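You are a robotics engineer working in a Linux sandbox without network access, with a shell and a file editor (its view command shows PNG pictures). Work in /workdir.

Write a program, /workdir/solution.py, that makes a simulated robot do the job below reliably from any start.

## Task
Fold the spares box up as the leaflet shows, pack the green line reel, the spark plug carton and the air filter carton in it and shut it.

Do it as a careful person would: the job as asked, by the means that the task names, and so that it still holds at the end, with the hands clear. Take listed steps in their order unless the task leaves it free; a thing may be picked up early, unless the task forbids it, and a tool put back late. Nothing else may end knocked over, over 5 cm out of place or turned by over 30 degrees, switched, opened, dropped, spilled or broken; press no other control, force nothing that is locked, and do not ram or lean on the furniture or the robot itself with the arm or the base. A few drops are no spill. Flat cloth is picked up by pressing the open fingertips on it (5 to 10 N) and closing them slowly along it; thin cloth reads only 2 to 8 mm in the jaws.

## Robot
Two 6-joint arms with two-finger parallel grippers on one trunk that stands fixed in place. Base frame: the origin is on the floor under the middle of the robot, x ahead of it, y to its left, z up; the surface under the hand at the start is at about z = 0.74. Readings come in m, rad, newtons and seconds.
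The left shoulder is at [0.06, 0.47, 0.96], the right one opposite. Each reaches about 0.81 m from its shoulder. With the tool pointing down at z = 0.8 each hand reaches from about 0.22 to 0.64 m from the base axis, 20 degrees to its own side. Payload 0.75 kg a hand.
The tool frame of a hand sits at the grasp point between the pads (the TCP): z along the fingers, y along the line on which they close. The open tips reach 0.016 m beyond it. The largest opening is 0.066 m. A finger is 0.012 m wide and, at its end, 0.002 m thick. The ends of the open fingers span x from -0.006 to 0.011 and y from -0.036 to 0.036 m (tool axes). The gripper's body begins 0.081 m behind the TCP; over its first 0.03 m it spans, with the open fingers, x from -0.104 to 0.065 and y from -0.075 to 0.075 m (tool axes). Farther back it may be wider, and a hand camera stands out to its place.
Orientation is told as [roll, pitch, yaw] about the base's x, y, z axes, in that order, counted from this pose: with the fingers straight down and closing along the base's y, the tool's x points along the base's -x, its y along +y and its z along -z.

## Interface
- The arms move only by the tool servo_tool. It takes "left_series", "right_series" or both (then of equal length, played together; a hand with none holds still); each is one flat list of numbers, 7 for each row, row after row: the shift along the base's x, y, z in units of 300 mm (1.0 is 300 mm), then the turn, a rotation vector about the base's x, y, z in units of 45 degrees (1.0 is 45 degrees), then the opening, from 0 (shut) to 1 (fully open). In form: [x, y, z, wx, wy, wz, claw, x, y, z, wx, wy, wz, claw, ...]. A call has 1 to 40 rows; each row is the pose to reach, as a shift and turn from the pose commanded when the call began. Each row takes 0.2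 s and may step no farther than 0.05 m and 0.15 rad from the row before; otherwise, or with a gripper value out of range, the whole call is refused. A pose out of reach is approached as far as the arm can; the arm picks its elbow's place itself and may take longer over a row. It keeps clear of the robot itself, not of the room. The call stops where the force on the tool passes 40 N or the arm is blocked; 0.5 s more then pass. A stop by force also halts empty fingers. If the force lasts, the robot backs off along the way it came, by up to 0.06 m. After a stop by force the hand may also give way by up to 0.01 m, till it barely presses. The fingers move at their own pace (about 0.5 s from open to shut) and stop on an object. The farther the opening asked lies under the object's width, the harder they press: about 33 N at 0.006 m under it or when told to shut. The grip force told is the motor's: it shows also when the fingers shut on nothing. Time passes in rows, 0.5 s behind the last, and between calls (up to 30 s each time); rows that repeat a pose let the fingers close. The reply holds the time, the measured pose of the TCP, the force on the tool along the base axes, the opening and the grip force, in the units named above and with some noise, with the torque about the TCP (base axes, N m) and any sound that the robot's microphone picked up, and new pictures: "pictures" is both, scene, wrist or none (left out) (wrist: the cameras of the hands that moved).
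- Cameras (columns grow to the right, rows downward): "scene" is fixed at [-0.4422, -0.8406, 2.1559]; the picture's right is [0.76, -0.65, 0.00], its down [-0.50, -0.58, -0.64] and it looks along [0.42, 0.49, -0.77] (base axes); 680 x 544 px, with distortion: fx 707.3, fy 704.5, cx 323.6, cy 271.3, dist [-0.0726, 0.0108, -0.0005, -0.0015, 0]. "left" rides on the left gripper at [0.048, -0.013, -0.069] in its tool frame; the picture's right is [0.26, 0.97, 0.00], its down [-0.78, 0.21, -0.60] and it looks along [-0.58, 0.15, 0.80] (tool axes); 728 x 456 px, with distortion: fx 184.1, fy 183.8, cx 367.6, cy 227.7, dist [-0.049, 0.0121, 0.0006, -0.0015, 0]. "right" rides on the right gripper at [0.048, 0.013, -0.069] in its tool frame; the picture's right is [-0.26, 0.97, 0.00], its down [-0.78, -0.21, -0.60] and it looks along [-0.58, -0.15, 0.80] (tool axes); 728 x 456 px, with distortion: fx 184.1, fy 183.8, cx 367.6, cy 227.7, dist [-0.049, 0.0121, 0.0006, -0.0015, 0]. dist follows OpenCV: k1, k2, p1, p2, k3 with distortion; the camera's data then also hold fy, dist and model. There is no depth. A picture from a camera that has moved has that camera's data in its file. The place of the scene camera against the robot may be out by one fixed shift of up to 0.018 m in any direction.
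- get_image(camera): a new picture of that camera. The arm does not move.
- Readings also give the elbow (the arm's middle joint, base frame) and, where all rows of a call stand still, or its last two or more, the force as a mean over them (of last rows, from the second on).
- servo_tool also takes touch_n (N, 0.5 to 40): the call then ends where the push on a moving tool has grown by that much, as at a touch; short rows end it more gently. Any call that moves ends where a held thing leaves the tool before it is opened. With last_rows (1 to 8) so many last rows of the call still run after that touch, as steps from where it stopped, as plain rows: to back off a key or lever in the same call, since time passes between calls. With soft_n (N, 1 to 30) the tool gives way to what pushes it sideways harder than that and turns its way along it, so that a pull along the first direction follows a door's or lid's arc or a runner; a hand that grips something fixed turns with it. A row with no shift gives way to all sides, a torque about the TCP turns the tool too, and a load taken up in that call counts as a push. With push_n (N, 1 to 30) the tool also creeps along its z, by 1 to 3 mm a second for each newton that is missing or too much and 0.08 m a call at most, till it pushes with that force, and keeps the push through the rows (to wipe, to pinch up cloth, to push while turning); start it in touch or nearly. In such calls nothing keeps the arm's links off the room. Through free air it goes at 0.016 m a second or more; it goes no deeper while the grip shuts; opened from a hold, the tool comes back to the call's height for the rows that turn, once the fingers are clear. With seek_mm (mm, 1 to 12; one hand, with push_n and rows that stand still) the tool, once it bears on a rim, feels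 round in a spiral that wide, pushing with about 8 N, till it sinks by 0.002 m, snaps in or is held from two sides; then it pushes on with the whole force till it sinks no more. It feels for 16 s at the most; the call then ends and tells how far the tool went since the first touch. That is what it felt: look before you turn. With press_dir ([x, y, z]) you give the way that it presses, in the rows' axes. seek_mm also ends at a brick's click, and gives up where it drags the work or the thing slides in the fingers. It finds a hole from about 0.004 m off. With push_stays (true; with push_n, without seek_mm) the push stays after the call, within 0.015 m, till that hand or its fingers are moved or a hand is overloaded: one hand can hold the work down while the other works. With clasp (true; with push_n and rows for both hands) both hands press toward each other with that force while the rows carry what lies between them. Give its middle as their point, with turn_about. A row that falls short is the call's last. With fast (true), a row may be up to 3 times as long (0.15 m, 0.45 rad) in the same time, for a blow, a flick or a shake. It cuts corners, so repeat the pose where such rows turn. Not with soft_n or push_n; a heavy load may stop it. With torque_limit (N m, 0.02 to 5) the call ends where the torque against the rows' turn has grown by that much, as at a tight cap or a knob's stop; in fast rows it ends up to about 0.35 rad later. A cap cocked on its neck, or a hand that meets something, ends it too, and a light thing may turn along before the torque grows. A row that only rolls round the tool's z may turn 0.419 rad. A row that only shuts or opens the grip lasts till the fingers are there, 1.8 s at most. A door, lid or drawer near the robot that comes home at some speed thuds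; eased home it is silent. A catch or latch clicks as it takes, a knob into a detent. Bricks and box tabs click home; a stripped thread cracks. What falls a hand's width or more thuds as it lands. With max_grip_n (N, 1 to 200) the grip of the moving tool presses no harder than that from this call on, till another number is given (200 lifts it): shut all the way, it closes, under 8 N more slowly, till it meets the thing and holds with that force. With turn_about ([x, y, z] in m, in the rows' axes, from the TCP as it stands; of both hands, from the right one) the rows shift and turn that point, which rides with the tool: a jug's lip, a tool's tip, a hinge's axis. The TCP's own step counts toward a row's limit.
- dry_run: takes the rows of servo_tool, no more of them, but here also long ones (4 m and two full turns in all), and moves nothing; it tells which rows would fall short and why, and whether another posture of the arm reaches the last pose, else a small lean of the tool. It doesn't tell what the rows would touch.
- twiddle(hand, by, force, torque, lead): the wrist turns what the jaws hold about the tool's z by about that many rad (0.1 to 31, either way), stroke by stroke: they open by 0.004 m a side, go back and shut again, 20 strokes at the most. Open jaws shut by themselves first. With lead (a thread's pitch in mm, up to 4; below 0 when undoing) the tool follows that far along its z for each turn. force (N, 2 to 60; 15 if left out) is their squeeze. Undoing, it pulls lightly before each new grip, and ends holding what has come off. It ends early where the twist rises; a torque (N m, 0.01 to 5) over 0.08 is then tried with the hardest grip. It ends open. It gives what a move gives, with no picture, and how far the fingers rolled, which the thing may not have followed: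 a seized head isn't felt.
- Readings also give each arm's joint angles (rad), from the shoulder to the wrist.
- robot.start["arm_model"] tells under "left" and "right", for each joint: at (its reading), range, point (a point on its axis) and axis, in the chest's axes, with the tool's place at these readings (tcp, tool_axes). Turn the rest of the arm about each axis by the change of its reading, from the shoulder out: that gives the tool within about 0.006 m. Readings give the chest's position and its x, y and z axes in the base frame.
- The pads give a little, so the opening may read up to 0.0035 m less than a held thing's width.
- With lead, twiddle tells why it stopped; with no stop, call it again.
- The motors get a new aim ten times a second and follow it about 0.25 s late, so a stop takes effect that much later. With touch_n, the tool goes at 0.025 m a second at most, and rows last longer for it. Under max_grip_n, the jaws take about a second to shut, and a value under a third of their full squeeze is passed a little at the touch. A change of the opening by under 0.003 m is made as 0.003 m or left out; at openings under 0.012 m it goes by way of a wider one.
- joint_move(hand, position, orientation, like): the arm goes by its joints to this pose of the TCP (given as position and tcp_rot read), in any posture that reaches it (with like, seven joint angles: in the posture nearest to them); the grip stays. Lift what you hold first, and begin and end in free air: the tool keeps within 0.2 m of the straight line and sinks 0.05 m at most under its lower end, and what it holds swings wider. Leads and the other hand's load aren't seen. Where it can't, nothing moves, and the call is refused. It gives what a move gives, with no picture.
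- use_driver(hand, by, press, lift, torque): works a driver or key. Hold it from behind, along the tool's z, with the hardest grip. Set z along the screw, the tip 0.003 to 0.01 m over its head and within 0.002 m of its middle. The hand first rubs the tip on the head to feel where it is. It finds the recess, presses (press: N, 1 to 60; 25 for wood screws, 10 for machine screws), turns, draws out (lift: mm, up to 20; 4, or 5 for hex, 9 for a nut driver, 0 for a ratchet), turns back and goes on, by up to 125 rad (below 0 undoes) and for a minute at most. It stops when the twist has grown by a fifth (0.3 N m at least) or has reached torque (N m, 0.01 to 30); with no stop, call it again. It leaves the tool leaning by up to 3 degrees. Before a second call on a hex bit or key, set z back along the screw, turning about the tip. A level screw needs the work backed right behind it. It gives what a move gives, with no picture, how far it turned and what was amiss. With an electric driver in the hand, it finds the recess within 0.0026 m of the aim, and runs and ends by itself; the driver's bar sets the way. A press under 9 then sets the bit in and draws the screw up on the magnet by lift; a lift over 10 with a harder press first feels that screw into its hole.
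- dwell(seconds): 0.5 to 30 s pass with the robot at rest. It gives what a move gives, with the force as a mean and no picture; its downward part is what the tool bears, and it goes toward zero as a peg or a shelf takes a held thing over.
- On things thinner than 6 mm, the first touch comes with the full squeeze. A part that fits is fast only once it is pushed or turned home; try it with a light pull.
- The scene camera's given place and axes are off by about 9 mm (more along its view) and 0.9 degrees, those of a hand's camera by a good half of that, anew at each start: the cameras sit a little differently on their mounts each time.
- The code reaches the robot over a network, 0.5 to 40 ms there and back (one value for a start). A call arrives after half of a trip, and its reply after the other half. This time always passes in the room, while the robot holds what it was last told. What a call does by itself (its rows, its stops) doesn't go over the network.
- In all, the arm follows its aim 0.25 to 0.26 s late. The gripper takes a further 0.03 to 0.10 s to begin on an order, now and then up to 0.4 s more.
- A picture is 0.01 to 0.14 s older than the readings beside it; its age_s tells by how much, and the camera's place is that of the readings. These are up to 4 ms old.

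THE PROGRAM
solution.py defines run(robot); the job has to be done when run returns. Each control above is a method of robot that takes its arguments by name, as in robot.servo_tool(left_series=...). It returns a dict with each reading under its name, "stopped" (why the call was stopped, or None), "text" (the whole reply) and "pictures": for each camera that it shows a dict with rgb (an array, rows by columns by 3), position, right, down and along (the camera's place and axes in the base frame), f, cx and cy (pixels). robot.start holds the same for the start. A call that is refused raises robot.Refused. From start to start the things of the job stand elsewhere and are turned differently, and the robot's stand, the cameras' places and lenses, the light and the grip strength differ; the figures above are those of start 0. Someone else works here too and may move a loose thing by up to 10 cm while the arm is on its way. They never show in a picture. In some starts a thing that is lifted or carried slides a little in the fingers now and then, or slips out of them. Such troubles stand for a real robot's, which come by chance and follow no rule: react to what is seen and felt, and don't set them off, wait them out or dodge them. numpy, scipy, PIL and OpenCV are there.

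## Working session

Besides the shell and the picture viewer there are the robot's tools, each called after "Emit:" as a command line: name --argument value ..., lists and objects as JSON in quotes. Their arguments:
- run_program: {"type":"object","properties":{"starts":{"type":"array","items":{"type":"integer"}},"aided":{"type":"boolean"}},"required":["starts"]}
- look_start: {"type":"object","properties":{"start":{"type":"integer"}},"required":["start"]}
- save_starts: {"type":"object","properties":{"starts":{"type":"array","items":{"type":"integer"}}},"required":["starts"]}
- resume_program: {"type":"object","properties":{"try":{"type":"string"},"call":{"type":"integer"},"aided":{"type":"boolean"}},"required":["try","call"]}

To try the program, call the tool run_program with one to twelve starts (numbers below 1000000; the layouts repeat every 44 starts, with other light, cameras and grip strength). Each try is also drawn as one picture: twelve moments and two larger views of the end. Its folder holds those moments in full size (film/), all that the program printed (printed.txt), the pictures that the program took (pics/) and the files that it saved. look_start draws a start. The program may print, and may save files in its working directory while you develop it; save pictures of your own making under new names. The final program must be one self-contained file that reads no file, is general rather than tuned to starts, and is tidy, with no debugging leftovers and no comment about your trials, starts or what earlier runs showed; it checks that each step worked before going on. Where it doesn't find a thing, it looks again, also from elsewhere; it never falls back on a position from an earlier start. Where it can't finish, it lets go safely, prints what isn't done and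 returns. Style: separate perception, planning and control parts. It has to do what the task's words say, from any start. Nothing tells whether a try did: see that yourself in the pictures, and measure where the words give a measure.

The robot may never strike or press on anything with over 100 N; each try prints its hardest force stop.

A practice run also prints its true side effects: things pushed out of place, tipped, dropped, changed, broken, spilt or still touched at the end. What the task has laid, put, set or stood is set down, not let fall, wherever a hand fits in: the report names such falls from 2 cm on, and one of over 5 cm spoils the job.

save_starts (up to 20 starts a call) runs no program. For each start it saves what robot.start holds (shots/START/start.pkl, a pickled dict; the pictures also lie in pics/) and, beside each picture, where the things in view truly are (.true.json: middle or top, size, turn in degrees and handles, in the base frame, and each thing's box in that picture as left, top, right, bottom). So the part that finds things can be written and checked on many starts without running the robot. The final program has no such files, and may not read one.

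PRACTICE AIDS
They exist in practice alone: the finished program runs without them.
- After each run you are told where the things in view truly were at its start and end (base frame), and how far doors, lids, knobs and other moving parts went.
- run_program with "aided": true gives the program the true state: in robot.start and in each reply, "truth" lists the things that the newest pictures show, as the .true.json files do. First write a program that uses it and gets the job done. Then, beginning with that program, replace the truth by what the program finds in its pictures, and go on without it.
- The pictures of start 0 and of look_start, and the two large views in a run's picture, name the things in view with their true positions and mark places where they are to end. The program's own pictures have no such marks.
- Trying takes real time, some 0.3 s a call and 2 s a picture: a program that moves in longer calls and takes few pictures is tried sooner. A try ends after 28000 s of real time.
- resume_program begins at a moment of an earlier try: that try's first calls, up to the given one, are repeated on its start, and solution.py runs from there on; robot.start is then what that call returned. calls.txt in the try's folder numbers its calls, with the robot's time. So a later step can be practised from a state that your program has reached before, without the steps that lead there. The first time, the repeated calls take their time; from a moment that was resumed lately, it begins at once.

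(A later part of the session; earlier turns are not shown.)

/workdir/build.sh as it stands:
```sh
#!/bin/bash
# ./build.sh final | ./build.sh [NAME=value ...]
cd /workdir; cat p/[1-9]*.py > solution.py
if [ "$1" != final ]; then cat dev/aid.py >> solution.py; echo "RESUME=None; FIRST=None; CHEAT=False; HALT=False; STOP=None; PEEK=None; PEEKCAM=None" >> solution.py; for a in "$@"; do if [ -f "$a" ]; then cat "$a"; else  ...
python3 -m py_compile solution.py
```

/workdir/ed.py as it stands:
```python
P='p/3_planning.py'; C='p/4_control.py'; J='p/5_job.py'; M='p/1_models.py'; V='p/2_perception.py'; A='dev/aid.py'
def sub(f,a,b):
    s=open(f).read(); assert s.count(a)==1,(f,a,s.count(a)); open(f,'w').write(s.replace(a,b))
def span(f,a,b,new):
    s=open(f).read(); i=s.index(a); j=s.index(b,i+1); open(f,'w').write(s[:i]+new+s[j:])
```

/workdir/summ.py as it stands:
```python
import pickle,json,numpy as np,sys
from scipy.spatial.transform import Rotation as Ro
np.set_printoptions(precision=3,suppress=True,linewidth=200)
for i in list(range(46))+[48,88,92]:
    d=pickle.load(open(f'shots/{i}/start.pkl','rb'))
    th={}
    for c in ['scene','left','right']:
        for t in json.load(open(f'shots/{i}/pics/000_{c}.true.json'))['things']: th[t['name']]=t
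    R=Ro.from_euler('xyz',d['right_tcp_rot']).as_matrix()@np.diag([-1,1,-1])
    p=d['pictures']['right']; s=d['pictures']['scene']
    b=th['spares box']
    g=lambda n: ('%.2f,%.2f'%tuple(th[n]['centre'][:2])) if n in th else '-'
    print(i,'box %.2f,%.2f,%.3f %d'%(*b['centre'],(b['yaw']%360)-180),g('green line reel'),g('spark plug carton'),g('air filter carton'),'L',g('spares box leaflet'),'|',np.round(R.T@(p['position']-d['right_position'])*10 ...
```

```bash
cd /workdir; cat dev/mock.py; sed -n '/^class Camera/,/^class Belief/p' p/2_perception.py; python3 summ.py | head -50
```

```text
exec(open('plib.py').read())
import inspect
class FakeRobot:
    class Refused(Exception): pass
    def __init__(s,i): s.start=tools.start(i)
def where():
    return '>'.join('%s:%d'%(f.function,f.lineno) for f in inspect.stack()[2:7][::-1] if f.filename.endswith('5_job.py'))
class MockRig(Rig):
    rows=0; calls=0; pics=0; notes=None; pending=None
    def note(s,k,v,lim):
        if v<lim:
            key=(s.task,k,where()); s.notes[key]=min(s.notes.get(key,1),v)
    def call(s,method,hands,**a):
        s.calls+=1
        if method=='servo_tool':
            for h in HANDS:
                if h+'_series' in a:
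                    R=np.array(a[h+'_series']).reshape(-1,7); P=np.r_[np.zeros((1,7)),R]
                    d=np.linalg.norm(np.diff(P[:,:3],axis=0),axis=1).max()*.3
                    t=max(np.linalg.norm(rotvec(rot(x[3:6]*np.pi/4)@rot(y[3:6]*np.pi/4).T)) for x,y in zip(P[1:],P))
                    s.note('step',.05-d,0); s.note('turn',.15-t,0); s.note('open',min(R[:,6].min(),1-R[:,6].max()),0)
                    arm=s.arms[h]
                    if inspect.stack()[1].function=='lift':
                        arm.q=arm.kinematics.solve(frame(origin=R[-1,:3]*.3)@arm.kinematics.forward(arm.q),arm.q)[0]
                    elif not (h==s.holder and s.holding): arm.q=arm.aim
                    arm.pose=arm.kinematics.forward(arm.q); arm.width=arm.opening
            s.rows+=len(R)+2.5
        if method=='dwell': s.rows+=a['seconds']*5
    def jump(s,hand,q):
        super().jump(hand,q); a=s.arms[hand]; a.q=q; a.pose=a.kinematics.forward(q); s.rows+=4
    def picture(s,h): s.pics+=1
    def look(s,*hands,outcomes=()):
        s.pics+=len(hands)
        if s.pending and outcomes: s.belief.expect_angles(s.pending)
        return []
    def set_fingers(s,hand,width,rows=3,**o):
        super().set_fingers(hand,width,rows,**o)
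        if width==0 and 'push_n' not in o: s.arms[hand].width=s.held or 3
        return s.arms[hand].width
    held=0; free=False; holding=False
    def move(s,ways,base=None,step=30,turn=.11,free=False,**o):
        s.free=free; s.holding='hold' in o; super().move(ways,base,step,turn,free,**o)
        if s.held: s.arms['left'].width=s.held
    def keep_apart(s,paths,count):
        inward=np.cross(UP,OUTLINE_ALONG); card=apply(s.belief.box,np.concatenate([folded(s.belief.angles,OUTLINE+inward*d*MM)[::2] for d in(0,15)])); card=np.c_[card,np.full(len(card),FACE*MM)]
        for row in range(count):
            B={}
            for h in HANDS:
                arm=s.arms[h]; q,w=paths[h][row] if h in paths else (arm.q,arm.width); B[h]=S=arm_spheres(arm.kinematics,q,w)
                if h not in paths: continue
                xo,zo=S[:,0]-.165,S[:,2]-.835; s.note(h+' bench',(np.where(zo>0,np.hypot(np.maximum(xo,0),zo),xo)-S[:,3])[:-7].min(),.008)
                s.note(h+' body-table',(S[FINGER_SPHERES:,2]-S[FINGER_SPHERES:,3]).min()-TABLE,.004)
                foot=S[:,:2]-np.outer(S[:,2]-TABLE,(.55,0)); m=(S[:,0]>.42)&(foot[:,0]>.36)&(S[:,2]-S[:,3]<TABLE+.27)
                s.note(h+' leaflet',np.where(m,s.table.obstacle_distance(foot)-S[:,3],1).min(),.002)
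                s.note(h+' roll',3.05-abs(q[5]),0)
                s.note(h+' reach',.6-np.linalg.norm(S[-8,:3]-arm.kinematics.shoulder),0)
                s.note(h+' body-card',clearance(S[FINGER_SPHERES:],card),.002)
                if s.free:
                    s.note(h+' finger-card',clearance(S[:FINGER_SPHERES],card),-.0005)
                    o=[apply(T,spare_corners(n)) for n,T in s.job.spares.items() if n!=s.job.moving]
                    o=np.concatenate(o); s.note(h+' spare',clearance(S,np.c_[o,np.zeros(len(o))]),.002)
            s.note('hands',clearance(B['left'],B['right']),.004)
class MockJob(Job):
    moving=None
    def __init__(s,i):
        super().__init__(FakeRobot(i)); s.i=i; s.rig.__class__=MockRig; s.rig.notes={}; s.rig.job=s; s.ev=[]
    def survey(s,tries):
        b,M,S=pickle.load(open('/tmp/map%d.pkl'%s.i,'rb')); T=tools.truth(s.i)
        S={n:level_frame(*T[n]['centre'][:2],np.radians(T[n]['yaw']),TABLE) if n in T else S[n] for n in SIZES}
        b.mean[3:]=0; M.free[:int((.45-.1)/M.CELL)]=1; M.free[:,int((.1+.66)/M.CELL):]=1; M.update_obstacles()
        s.rig.belief,s.rig.table,s.spares=b,M,S; s.room=Room(M,{h:a.kinematics for h,a in s.rig.arms.items()})
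        for h in HANDS:
            a=s.rig.arms[h]; s.rig.jump(h,a.kinematics.posture(survey_way(h,1).pose,a.q)[0])
    def spot_spares(s,views,names=SLOTS): return list(names)
    def flick(s,step):
        s.rig.pending={'front':0,'top':4,'inner':20} if isinstance(step,FrontWall) else {step.crease:15}
        super().flick(step)
    def fold(s,steps,tries):
        s.step=steps[0]; super().fold(steps,tries)
    def bend(s,step,tries):
        super().bend(step,tries); s.rig.belief.expect_angles(step.result)
    def swing_ear(s,step,tries):
        super().swing_ear(step,tries); s.rig.belief.expect_angles(step.result)
    def raise_back(s,step,tries):
        super().raise_back(step,tries); s.rig.belief.expect_angles(step.result)
    def check(s,step): s.rig.pending=step.result; super().check(step); s.rig.pending=None
    def drag(s,place):
        s.ev.append('drag(%s %.3f %.3f %.0f)'%(s.rig.task[12:],*place[:2],np.degrees(place[2]))); super().drag(place)
    def carry(s,name,*a):
        s.moving=name; r=super().carry(name,*a); s.moving=None
        s.ev.append('%s(%s)'%(name.split()[1],'%.2f %.2f'%tuple(s.spares[name][:2,3]) if r else 'NO')); return r
    def pick_up(s,name,carry): s.rig.held=carry.size; super().pick_up(name,carry)
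    def put_down(s,name,carry,h): super().put_down(name,carry,h); s.rig.held=0
if __name__=='__main__':
  import traceback
  for i in map(int,sys.argv[1:]):
    j=MockJob(i); t=time.time()
    try:
        for n,a in j.tasks(): j.rig.task=n; a(0)
    except Trouble as e: print('  TROUBLE',j.rig.task,e,[f'{f.name}:{f.lineno}' for f in traceback.extract_tb(e.__traceback__)][2:])
    print(i,'cpu %.0f sim %.0f s pics %d calls %d'%(time.time()-t,j.rig.rows/5,j.rig.pics,j.rig.calls),' '.join(j.ev))
    for k,v in j.rig.notes.items(): print('    %-28s %-18s %6.1f %s'%(k[0],k[1],v*1000,k[2]))
class Camera:
    """A hand's camera: how it sits on the tool and in what colour it shows the table."""

    # The fingers as the camera sees them (tool x, outward from the pad, tool z), the one on its side first.
    FINGERS = np.array([[(15.4, 8.7, -10), (9.5, 0, 15.4), (-0.9, -0.1, 15.4), (-7.2, 1.4, -10)],
                        [(14.9, 8.3, -10), (9.3, -0.6, 15.4), (-0.9, -0.5, 15.4), (-8.2, 0.7, -10)]])

    def __init__(self, hand, kinematics, picture, tool):
        self.hand, self.kinematics, self.table_tint = hand, kinematics, None
        u, _, vt = np.linalg.svd(np.array([picture['right'], picture['down'], picture['along']], float).T)
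        self.mount = self.told_mount = inverse(tool) @ frame(u @ vt, picture['position'])

    def finger_outlines(self):
        points, along, side = [], [], np.sign(self.told_mount[1, 3])
        spacings = np.linspace(0, .9, 10), np.linspace(.2, .8, 6), np.linspace(.1, 1, 10)
        for sign, outline in zip((side, -side), self.FINGERS):
            corners = (outline + (0, FULL_OPENING / 2, 0)) * (1, sign, 1) * MM
            for a, b, shares in zip(corners, corners[1:], spacings):
                points += [a + (b - a) * share for share in shares]
                along += [unit(b - a)] * len(shares)
        return np.array(points), np.array(along)

    def calibrate(self, views):
        """Corrects the mount by where the fully open fingers show; they are what is dark in all the views."""
        points, along = self.finger_outlines()
        light = np.max([view.light for view in views], 0)
        dark, bright = light < 85, light > 1.5 * cv2.erode(light, np.ones((11, 11))) + 20

        def mount(x):
            return frame(self.told_mount[:3, :3] @ rot(x[3:] * 0.01), self.told_mount[:3, 3] + x[:3] * 4 * MM)

        def seen(x, points):
            return views[0].project(apply(inverse(mount(x)), points))

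        def fit(x):
            for reach in (24, 16, 10, 6, 3, 2, 2):
                pixels = seen(x, points)
                normal = normals(pixels, seen(x, points + along * 1e-4))
                middle = np.repeat(pixels.reshape(2, -1, 2).mean(1), len(pixels) // 2, 0)
                normal *= np.sign(np.sum((pixels - middle) * normal, 1, keepdims=True))
                offset, found = find_borders(pixels, normal, reach, dark, bright, -light)
                jacobian = np.stack([np.sum((seen(x + d, points) - pixels) * normal, 1) / 1e-3
                                     for d in np.eye(6) * 1e-3], 1)
                step, _ = robust_step(offset[found], jacobian[found], max(0.7, reach / 3), x)
                x = x + step
            return np.mean(found & (np.abs(offset - jacobian @ step) < 0.7)), x

        share, x = max((fit(x) for x in np.r_[np.zeros((1, 6)), np.eye(3, 6) * 1.5, np.eye(3, 6) * -1.5]),
                       key=lambda result: result[0])
        self.mount = mount(x)
        return share


def fill(mask, view, polygon):
    """Draws a polygon given in the camera's frame, as far as it lies before the lens."""
    near, kept = 0.012, []
    for a, b in zip(polygon, np.roll(polygon, -1, 0)):
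        if a[2] >= near:
            kept.append(a)
        if (a[2] >= near) != (b[2] >= near):
            kept.append(a + (b - a) * (near - a[2]) / (b[2] - a[2]))
    if len(kept) > 2:
        cv2.fillPoly(mask, [np.round(view.project(np.array(kept)) * 8).astype(np.int32)], 1, shift=3)


def card_mask(view, box_in_camera, angles):
    mask = np.zeros(view.size, np.uint8)
    for name, place in panel_frames(angles).items():
        outline = np.array(PANELS[name].outline, float)
        for height in (-FACE, FACE):
            fill(mask, view, apply(box_in_camera @ place, np.c_[outline, np.full(len(outline), height)] * MM))
    return mask


def silhouette(view, box_in_camera, angles):
    """The flat points on the card's outer contour, their panels, pixels and outward normals in the picture."""
    def seen(shift):
        return view.project(apply(box_in_camera, folded(angles, OUTLINE + shift)))

    pixels = seen(0)
    normal = normals(pixels, seen(OUTLINE_ALONG * 1e-4))
    normal *= np.sign(np.sum((seen(np.cross(OUTLINE_ALONG, UP) * MM) - pixels) * normal, 1, keepdims=True))
    rise = seen(UP * FACE * MM) - pixels
    face = np.sign(np.sum(rise * normal, 1, keepdims=True))
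    points, pixels = OUTLINE + face * UP * FACE * MM, pixels + face * rise
    beyond = sample(card_mask(view, box_in_camera, angles), pixels[:, None] + normal[:, None] * vec(2.5, 4)[:, None])
    keep = view.inside(pixels, 5) & (apply(box_in_camera, folded(angles))[:, 2] > 0.02) & (beyond.max(1) < 0.3)
    return points[keep], OUTLINE_OWNER[keep], pixels[keep], normal[keep]


class Belief:
0 box 0.33,-0.17,0.741 0 0.23,0.17 0.31,0.19 0.42,0.14 L 0.62,-0.18 | [ 48.  12. -69.] f184 (456, 728) sc [-0.4 -0.8  2.2] 707 Ly0.18 Ry-0.10 -0.47 0.9599
1 box 0.39,-0.22,0.741 -18 0.29,0.06 0.41,0.10 0.50,0.07 L 0.64,-0.23 | [ 48.  14. -70.] f184 (456, 728) sc [-0.  -0.1  1.7] 681 Ly0.13 Ry-0.20 -0.47 0.9601
2 box 0.46,-0.16,0.741 13 0.35,0.19 0.46,0.20 0.53,0.20 L - | [ 47.  13. -70.] f184 (456, 728) sc [0.1 0.9 1.6] 707 Ly0.12 Ry-0.09 -0.47 0.9601
3 box 0.39,-0.12,0.741 -14 0.26,0.18 0.36,0.14 0.45,0.20 L - | [ 47.  12. -68.] f184 (456, 728) sc [ 0.2 -0.7  1.5] 570 Ly0.15 Ry-0.11 -0.47 0.96
4 box 0.34,-0.10,0.741 13 0.26,0.16 0.34,0.19 0.42,0.15 L - | [ 49.  13. -70.] f184 (456, 728) sc [ 0.1 -1.   1.6] 707 Ly0.14 Ry-0.10 -0.47 0.9599
5 box 0.39,-0.16,0.741 -13 0.27,0.21 0.40,0.19 0.47,0.13 L - | [ 48.  13. -69.] f184 (456, 728) sc [-0.4 -0.8  1.6] 707 Ly0.12 Ry-0.18 -0.47 0.9602
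6 box 0.39,-0.12,0.741 -20 0.28,0.15 0.36,0.17 0.49,0.15 L - | [ 48.  14. -69.] f184 (456, 728) sc [-0.4  0.5  1.6] 707 Ly0.14 Ry-0.15 -0.47 0.96
7 box 0.44,-0.12,0.741 -10 0.31,0.16 0.46,0.10 0.52,0.15 L - | [ 48.  12. -70.] f184 (456, 728) sc [0.  0.4 1.5] 618 Ly0.20 Ry-0.11 -0.47 0.96
8 box 0.42,-0.16,0.741 11 0.35,0.20 0.45,0.17 0.54,0.20 L - | [ 48.  12. -69.] f184 (456, 728) sc [ 0.3 -0.8  1.4] 584 Ly0.17 Ry-0.14 -0.47 0.9598
9 box 0.37,-0.20,0.741 4 0.29,0.11 0.37,0.15 0.46,0.12 L - | [ 48.  12. -70.] f184 (456, 728) sc [-0.1  0.3  1.5] 707 Ly0.08 Ry-0.24 -0.47 0.96
10 box 0.33,-0.23,0.741 -8 0.24,0.12 0.33,0.11 0.40,0.08 L 0.60,-0.23 | [ 48.  13. -69.] f184 (456, 728) sc [-0.2  0.3  1.5] 625 Ly0.08 Ry-0.18 -0.47 0.96
11 box 0.33,-0.07,0.741 -10 0.23,0.14 0.34,0.21 0.44,0.18 L - | [ 48.  12. -69.] f184 (456, 728) sc [-0.5 -0.7  1.6] 707 Ly0.18 Ry-0.08 -0.47 0.96
12 box 0.41,-0.18,0.741 7 0.31,0.11 0.40,0.14 0.46,0.08 L - | [ 47.  12. -69.] f184 (456, 728) sc [-0.2  0.7  1.6] 707 Ly0.19 Ry-0.20 -0.47 0.9599
13 box 0.38,-0.20,0.741 -13 0.28,0.15 0.37,0.10 0.46,0.10 L 0.64,-0.17 | [ 47.  12. -70.] f184 (456, 728) sc [-0.1  0.3  1.5] 658 Ly0.15 Ry-0.19 -0.47 0.9598
14 box 0.48,-0.18,0.741 11 0.39,0.09 0.50,0.06 0.59,0.06 L - | [ 48.  13. -69.] f184 (456, 728) sc [0.  0.7 1.8] 575 Ly0.77 Ry-0.16 -0.47 0.9598
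15 box 0.49,-0.14,0.741 -4 0.36,0.17 0.50,0.16 0.57,0.15 L - | [ 49.  13. -69.] f184 (456, 728) sc [ 0.4 -0.8  1.4] 557 Ly0.21 Ry-0.12 -0.47 0.96
16 box 0.37,-0.25,0.741 14 0.31,0.04 0.39,0.03 0.46,0.04 L - | [ 47.  14. -70.] f184 (456, 728) sc [ 0.3 -0.9  1.4] 596 Ly0.09 Ry-0.22 -0.47 0.96
17 box 0.49,-0.26,0.741 4 0.36,0.05 0.46,0.11 0.59,0.07 L - | [ 48.  13. -69.] f184 (456, 728) sc [ 0.3 -1.2  1.6] 707 Ly0.06 Ry-0.34 -0.47 0.96
18 box 0.38,-0.14,0.741 10 0.29,0.16 0.36,0.17 0.48,0.14 L - | [ 49.  13. -70.] f184 (456, 728) sc [ 0.1 -1.   1.6] 707 Ly0.13 Ry-0.11 -0.47 0.9601
19 box 0.38,-0.13,0.741 12 0.26,0.17 0.41,0.17 0.47,0.20 L - | [ 47.  12. -69.] f184 (456, 728) sc [ 0.1 -0.8  1.4] 707 Ly0.22 Ry-0.11 -0.47 0.9599
20 box 0.39,-0.23,0.741 -22 0.30,0.05 0.36,0.06 0.44,0.07 L - | [ 47.  13. -69.] f184 (456, 728) sc [ 0.3 -0.8  1.5] 560 Ly0.04 Ry-0.23 -0.47 0.96
21 box 0.40,-0.12,0.741 6 0.28,0.14 0.39,0.14 0.48,0.14 L - | [ 49.  12. -70.] f184 (456, 728) sc [ 0.2 -0.7  1.4] 601 Ly0.15 Ry-0.08 -0.47 0.9601
22 box 0.35,-0.21,0.741 1 0.26,0.12 0.36,0.16 0.43,0.14 L 0.62,-0.20 | [ 49.  13. -69.] f184 (456, 728) sc [-0.3  0.8  2.1] 707 Ly0.14 Ry-0.20 -0.47 0.9601
23 box 0.50,-0.16,0.741 -13 0.39,0.13 0.47,0.15 0.58,0.12 L - | [ 47.  13. -69.] f184 (456, 728) sc [ 0.4 -0.6  1.6] 532 Ly0.11 Ry-0.15 -0.47 0.9601
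24 box 0.43,-0.12,0.741 -28 0.37,0.13 0.46,0.14 0.53,0.10 L - | [ 48.  12. -69.] f184 (456, 728) sc [ 0.4 -0.8  1.4] 599 Ly0.12 Ry-0.14 -0.47 0.9599
25 box 0.46,-0.14,0.741 3 0.32,0.10 0.41,0.12 0.53,0.11 L - | [ 48.  13. -70.] f184 (456, 728) sc [-0.4 -0.8  1.6] 707 Ly0.15 Ry-0.13 -0.47 0.96
26 box 0.39,-0.19,0.741 178 0.31,0.16 0.38,0.15 0.45,0.16 L - | [ 47.  14. -70.] f184 (456, 728) sc [ 0.1 -1.1  1.5] 707 Ly0.10 Ry-0.13 -0.47 0.9599
27 box 0.40,-0.08,0.741 -14 0.31,0.16 0.36,0.16 0.48,0.16 L - | [ 48.  12. -69.] f184 (456, 728) sc [-0.6 -1.1  1.7] 707 Ly0.21 Ry-0.10 -0.47 0.9599
28 box 0.41,-0.16,0.741 -12 0.27,0.16 0.37,0.20 0.46,0.16 L - | [ 48.  13. -69.] f184 (456, 728) sc [-0.2  0.3  1.5] 707 Ly0.23 Ry-0.11 -0.47 0.9599
29 box 0.32,-0.15,0.741 11 0.26,0.12 0.33,0.11 0.44,0.08 L 0.61,-0.23 | [ 48.  12. -69.] f184 (456, 728) sc [-1.  -1.2  2.1] 707 Ly0.09 Ry-0.22 -0.47 0.96
30 box 0.35,-0.16,0.741 9 0.22,0.15 0.34,0.19 0.44,0.19 L 0.60,-0.16 | [ 47.  12. -69.] f184 (456, 728) sc [-0.2  0.3  1.5] 707 Ly0.25 Ry-0.13 -0.47 0.96
31 box 0.45,-0.17,0.741 -4 0.34,0.14 0.46,0.12 0.54,0.11 L - | [ 47.  13. -70.] f184 (456, 728) sc [-0.   0.4  1.4] 680 Ly0.20 Ry-0.11 -0.47 0.9601
32 box 0.39,-0.20,0.741 -17 0.27,0.10 0.39,0.10 0.46,0.04 L - | [ 48.  12. -69.] f184 (456, 728) sc [-0.1  0.2  1.5] 700 Ly0.09 Ry-0.25 -0.47 0.9599
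33 box 0.39,-0.28,0.741 -166 0.27,0.04 0.35,0.08 0.49,0.05 L - | [ 47.  13. -70.] f184 (456, 728) sc [ 0.1 -0.8  1.5] 691 Ly0.01 Ry-0.32 -0.47 0.96
34 box 0.35,-0.17,0.741 -7 0.24,0.09 0.33,0.12 0.43,0.13 L 0.60,-0.24 | [ 47.  13. -69.] f184 (456, 728) sc [-0.3  0.5  1.7] 707 Ly0.15 Ry-0.12 -0.47 0.9599
35 box 0.50,-0.17,0.741 7 0.36,0.16 0.51,0.17 0.57,0.14 L - | [ 47.  12. -69.] f184 (456, 728) sc [ 0.3 -0.7  1.6] 559 Ly0.14 Ry-0.13 -0.47 0.9601
36 box 0.45,-0.13,0.741 -21 0.32,0.11 0.45,0.12 0.51,0.09 L - | [ 47.  12. -69.] f184 (456, 728) sc [ 0.  -0.7  1.3] 574 Ly0.14 Ry-0.13 -0.47 0.96
37 box 0.46,-0.14,0.741 1 0.34,0.12 0.46,0.10 0.53,0.15 L - | [ 47.  13. -70.] f184 (456, 728) sc [-0.1  0.4  1.3] 707 Ly0.14 Ry-0.14 -0.47 0.9598
38 box 0.44,-0.17,0.741 -10 0.34,0.12 0.42,0.12 0.50,0.14 L - | [ 48.  12. -69.] f184 (456, 728) sc [-0.  -0.8  1.8] 707 Ly0.12 Ry-0.18 -0.47 0.9602
39 box 0.38,-0.15,0.741 -17 0.26,0.14 0.40,0.09 0.48,0.14 L - | [ 48.  13. -69.] f184 (456, 728) sc [-0.3  0.7  2.1] 707 Ly0.22 Ry-0.11 -0.47 0.96
40 box 0.41,-0.24,0.741 10 0.33,0.08 0.45,0.08 0.52,0.04 L - | [ 47.  13. -69.] f184 (456, 728) sc [-0.3 -1.   1.6] 707 Ly0.09 Ry-0.29 -0.47 0.96
41 box 0.33,-0.12,0.741 -6 0.23,0.11 0.30,0.10 0.44,0.15 L 0.59,-0.16 | [ 48.  12. -69.] f184 (456, 728) sc [-0.1  0.5  1.3] 707 Ly0.21 Ry-0.14 -0.47 0.96
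42 box 0.39,-0.08,0.741 -18 0.31,0.14 0.39,0.15 0.46,0.19 L - | [ 48.  12. -69.] f184 (456, 728) sc [0.  0.4 1.5] 673 Ly0.22 Ry-0.12 -0.47 0.96
43 box 0.38,-0.15,0.741 5 0.31,0.20 0.39,0.14 0.48,0.14 L 0.65,-0.16 | [ 48.  12. -69.] f184 (456, 728) sc [-0.2  0.3  1.4] 683 Ly0.28 Ry-0.14 -0.47 0.9601
44 box 0.33,-0.17,0.741 0 0.23,0.17 0.31,0.19 0.42,0.14 L 0.62,-0.18 | [ 48.  12. -70.] f184 (456, 728) sc [-0.   0.4  1.6] 588 Ly0.24 Ry-0.13 -0.47 0.96
45 box 0.39,-0.22,0.741 -18 0.29,0.06 0.41,0.10 0.50,0.07 L - | [ 48.  12. -70.] f184 (456, 728) sc [-0.2 -0.9  1.6] 707 Ly0.12 Ry-0.16 -0.47 0.96
48 box 0.34,-0.10,0.741 13 0.26,0.16 0.34,0.19 0.42,0.15 L - | [ 49.  13. -69.] f184 (456, 728) sc [-0.3  0.4  1.3] 707 Ly0.18 Ry-0.13 -0.47 0.9599
88 box 0.33,-0.17,0.741 0 0.23,0.17 0.31,0.19 0.42,0.14 L 0.62,-0.18 | [ 49.  13. -70.] f184 (456, 728) sc [-0.3 -0.7  1.8] 707 Ly0.15 Ry-0.10 -0.47 0.9599
92 box 0.34,-0.10,0.741 13 0.26,0.16 0.34,0.19 0.42,0.15 L - | [ 47.  13. -69.] f184 (456, 728) sc [-0.3  0.3  1.5] 707 Ly0.29 Ry-0.10 -0.47 0.96
```

```bash
cd /workdir && python3 - <<'EOF'
from ed import *
sub('dev/mock.py',"s.arms[hand].width=s.held or 3","s.arms[hand].width=s.held or (8 if o.get('max_grip_n')==10 else 3)")
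EOF
./build.sh; (python3 dev/mock.py $(seq 0 2 43) > /tmp/mockA.txt 2>&1 &) ; (python3 dev/mock.py $(seq 1 2 43) > /tmp/mockB.txt 2>&1 &)
```

```text
(no output)
```

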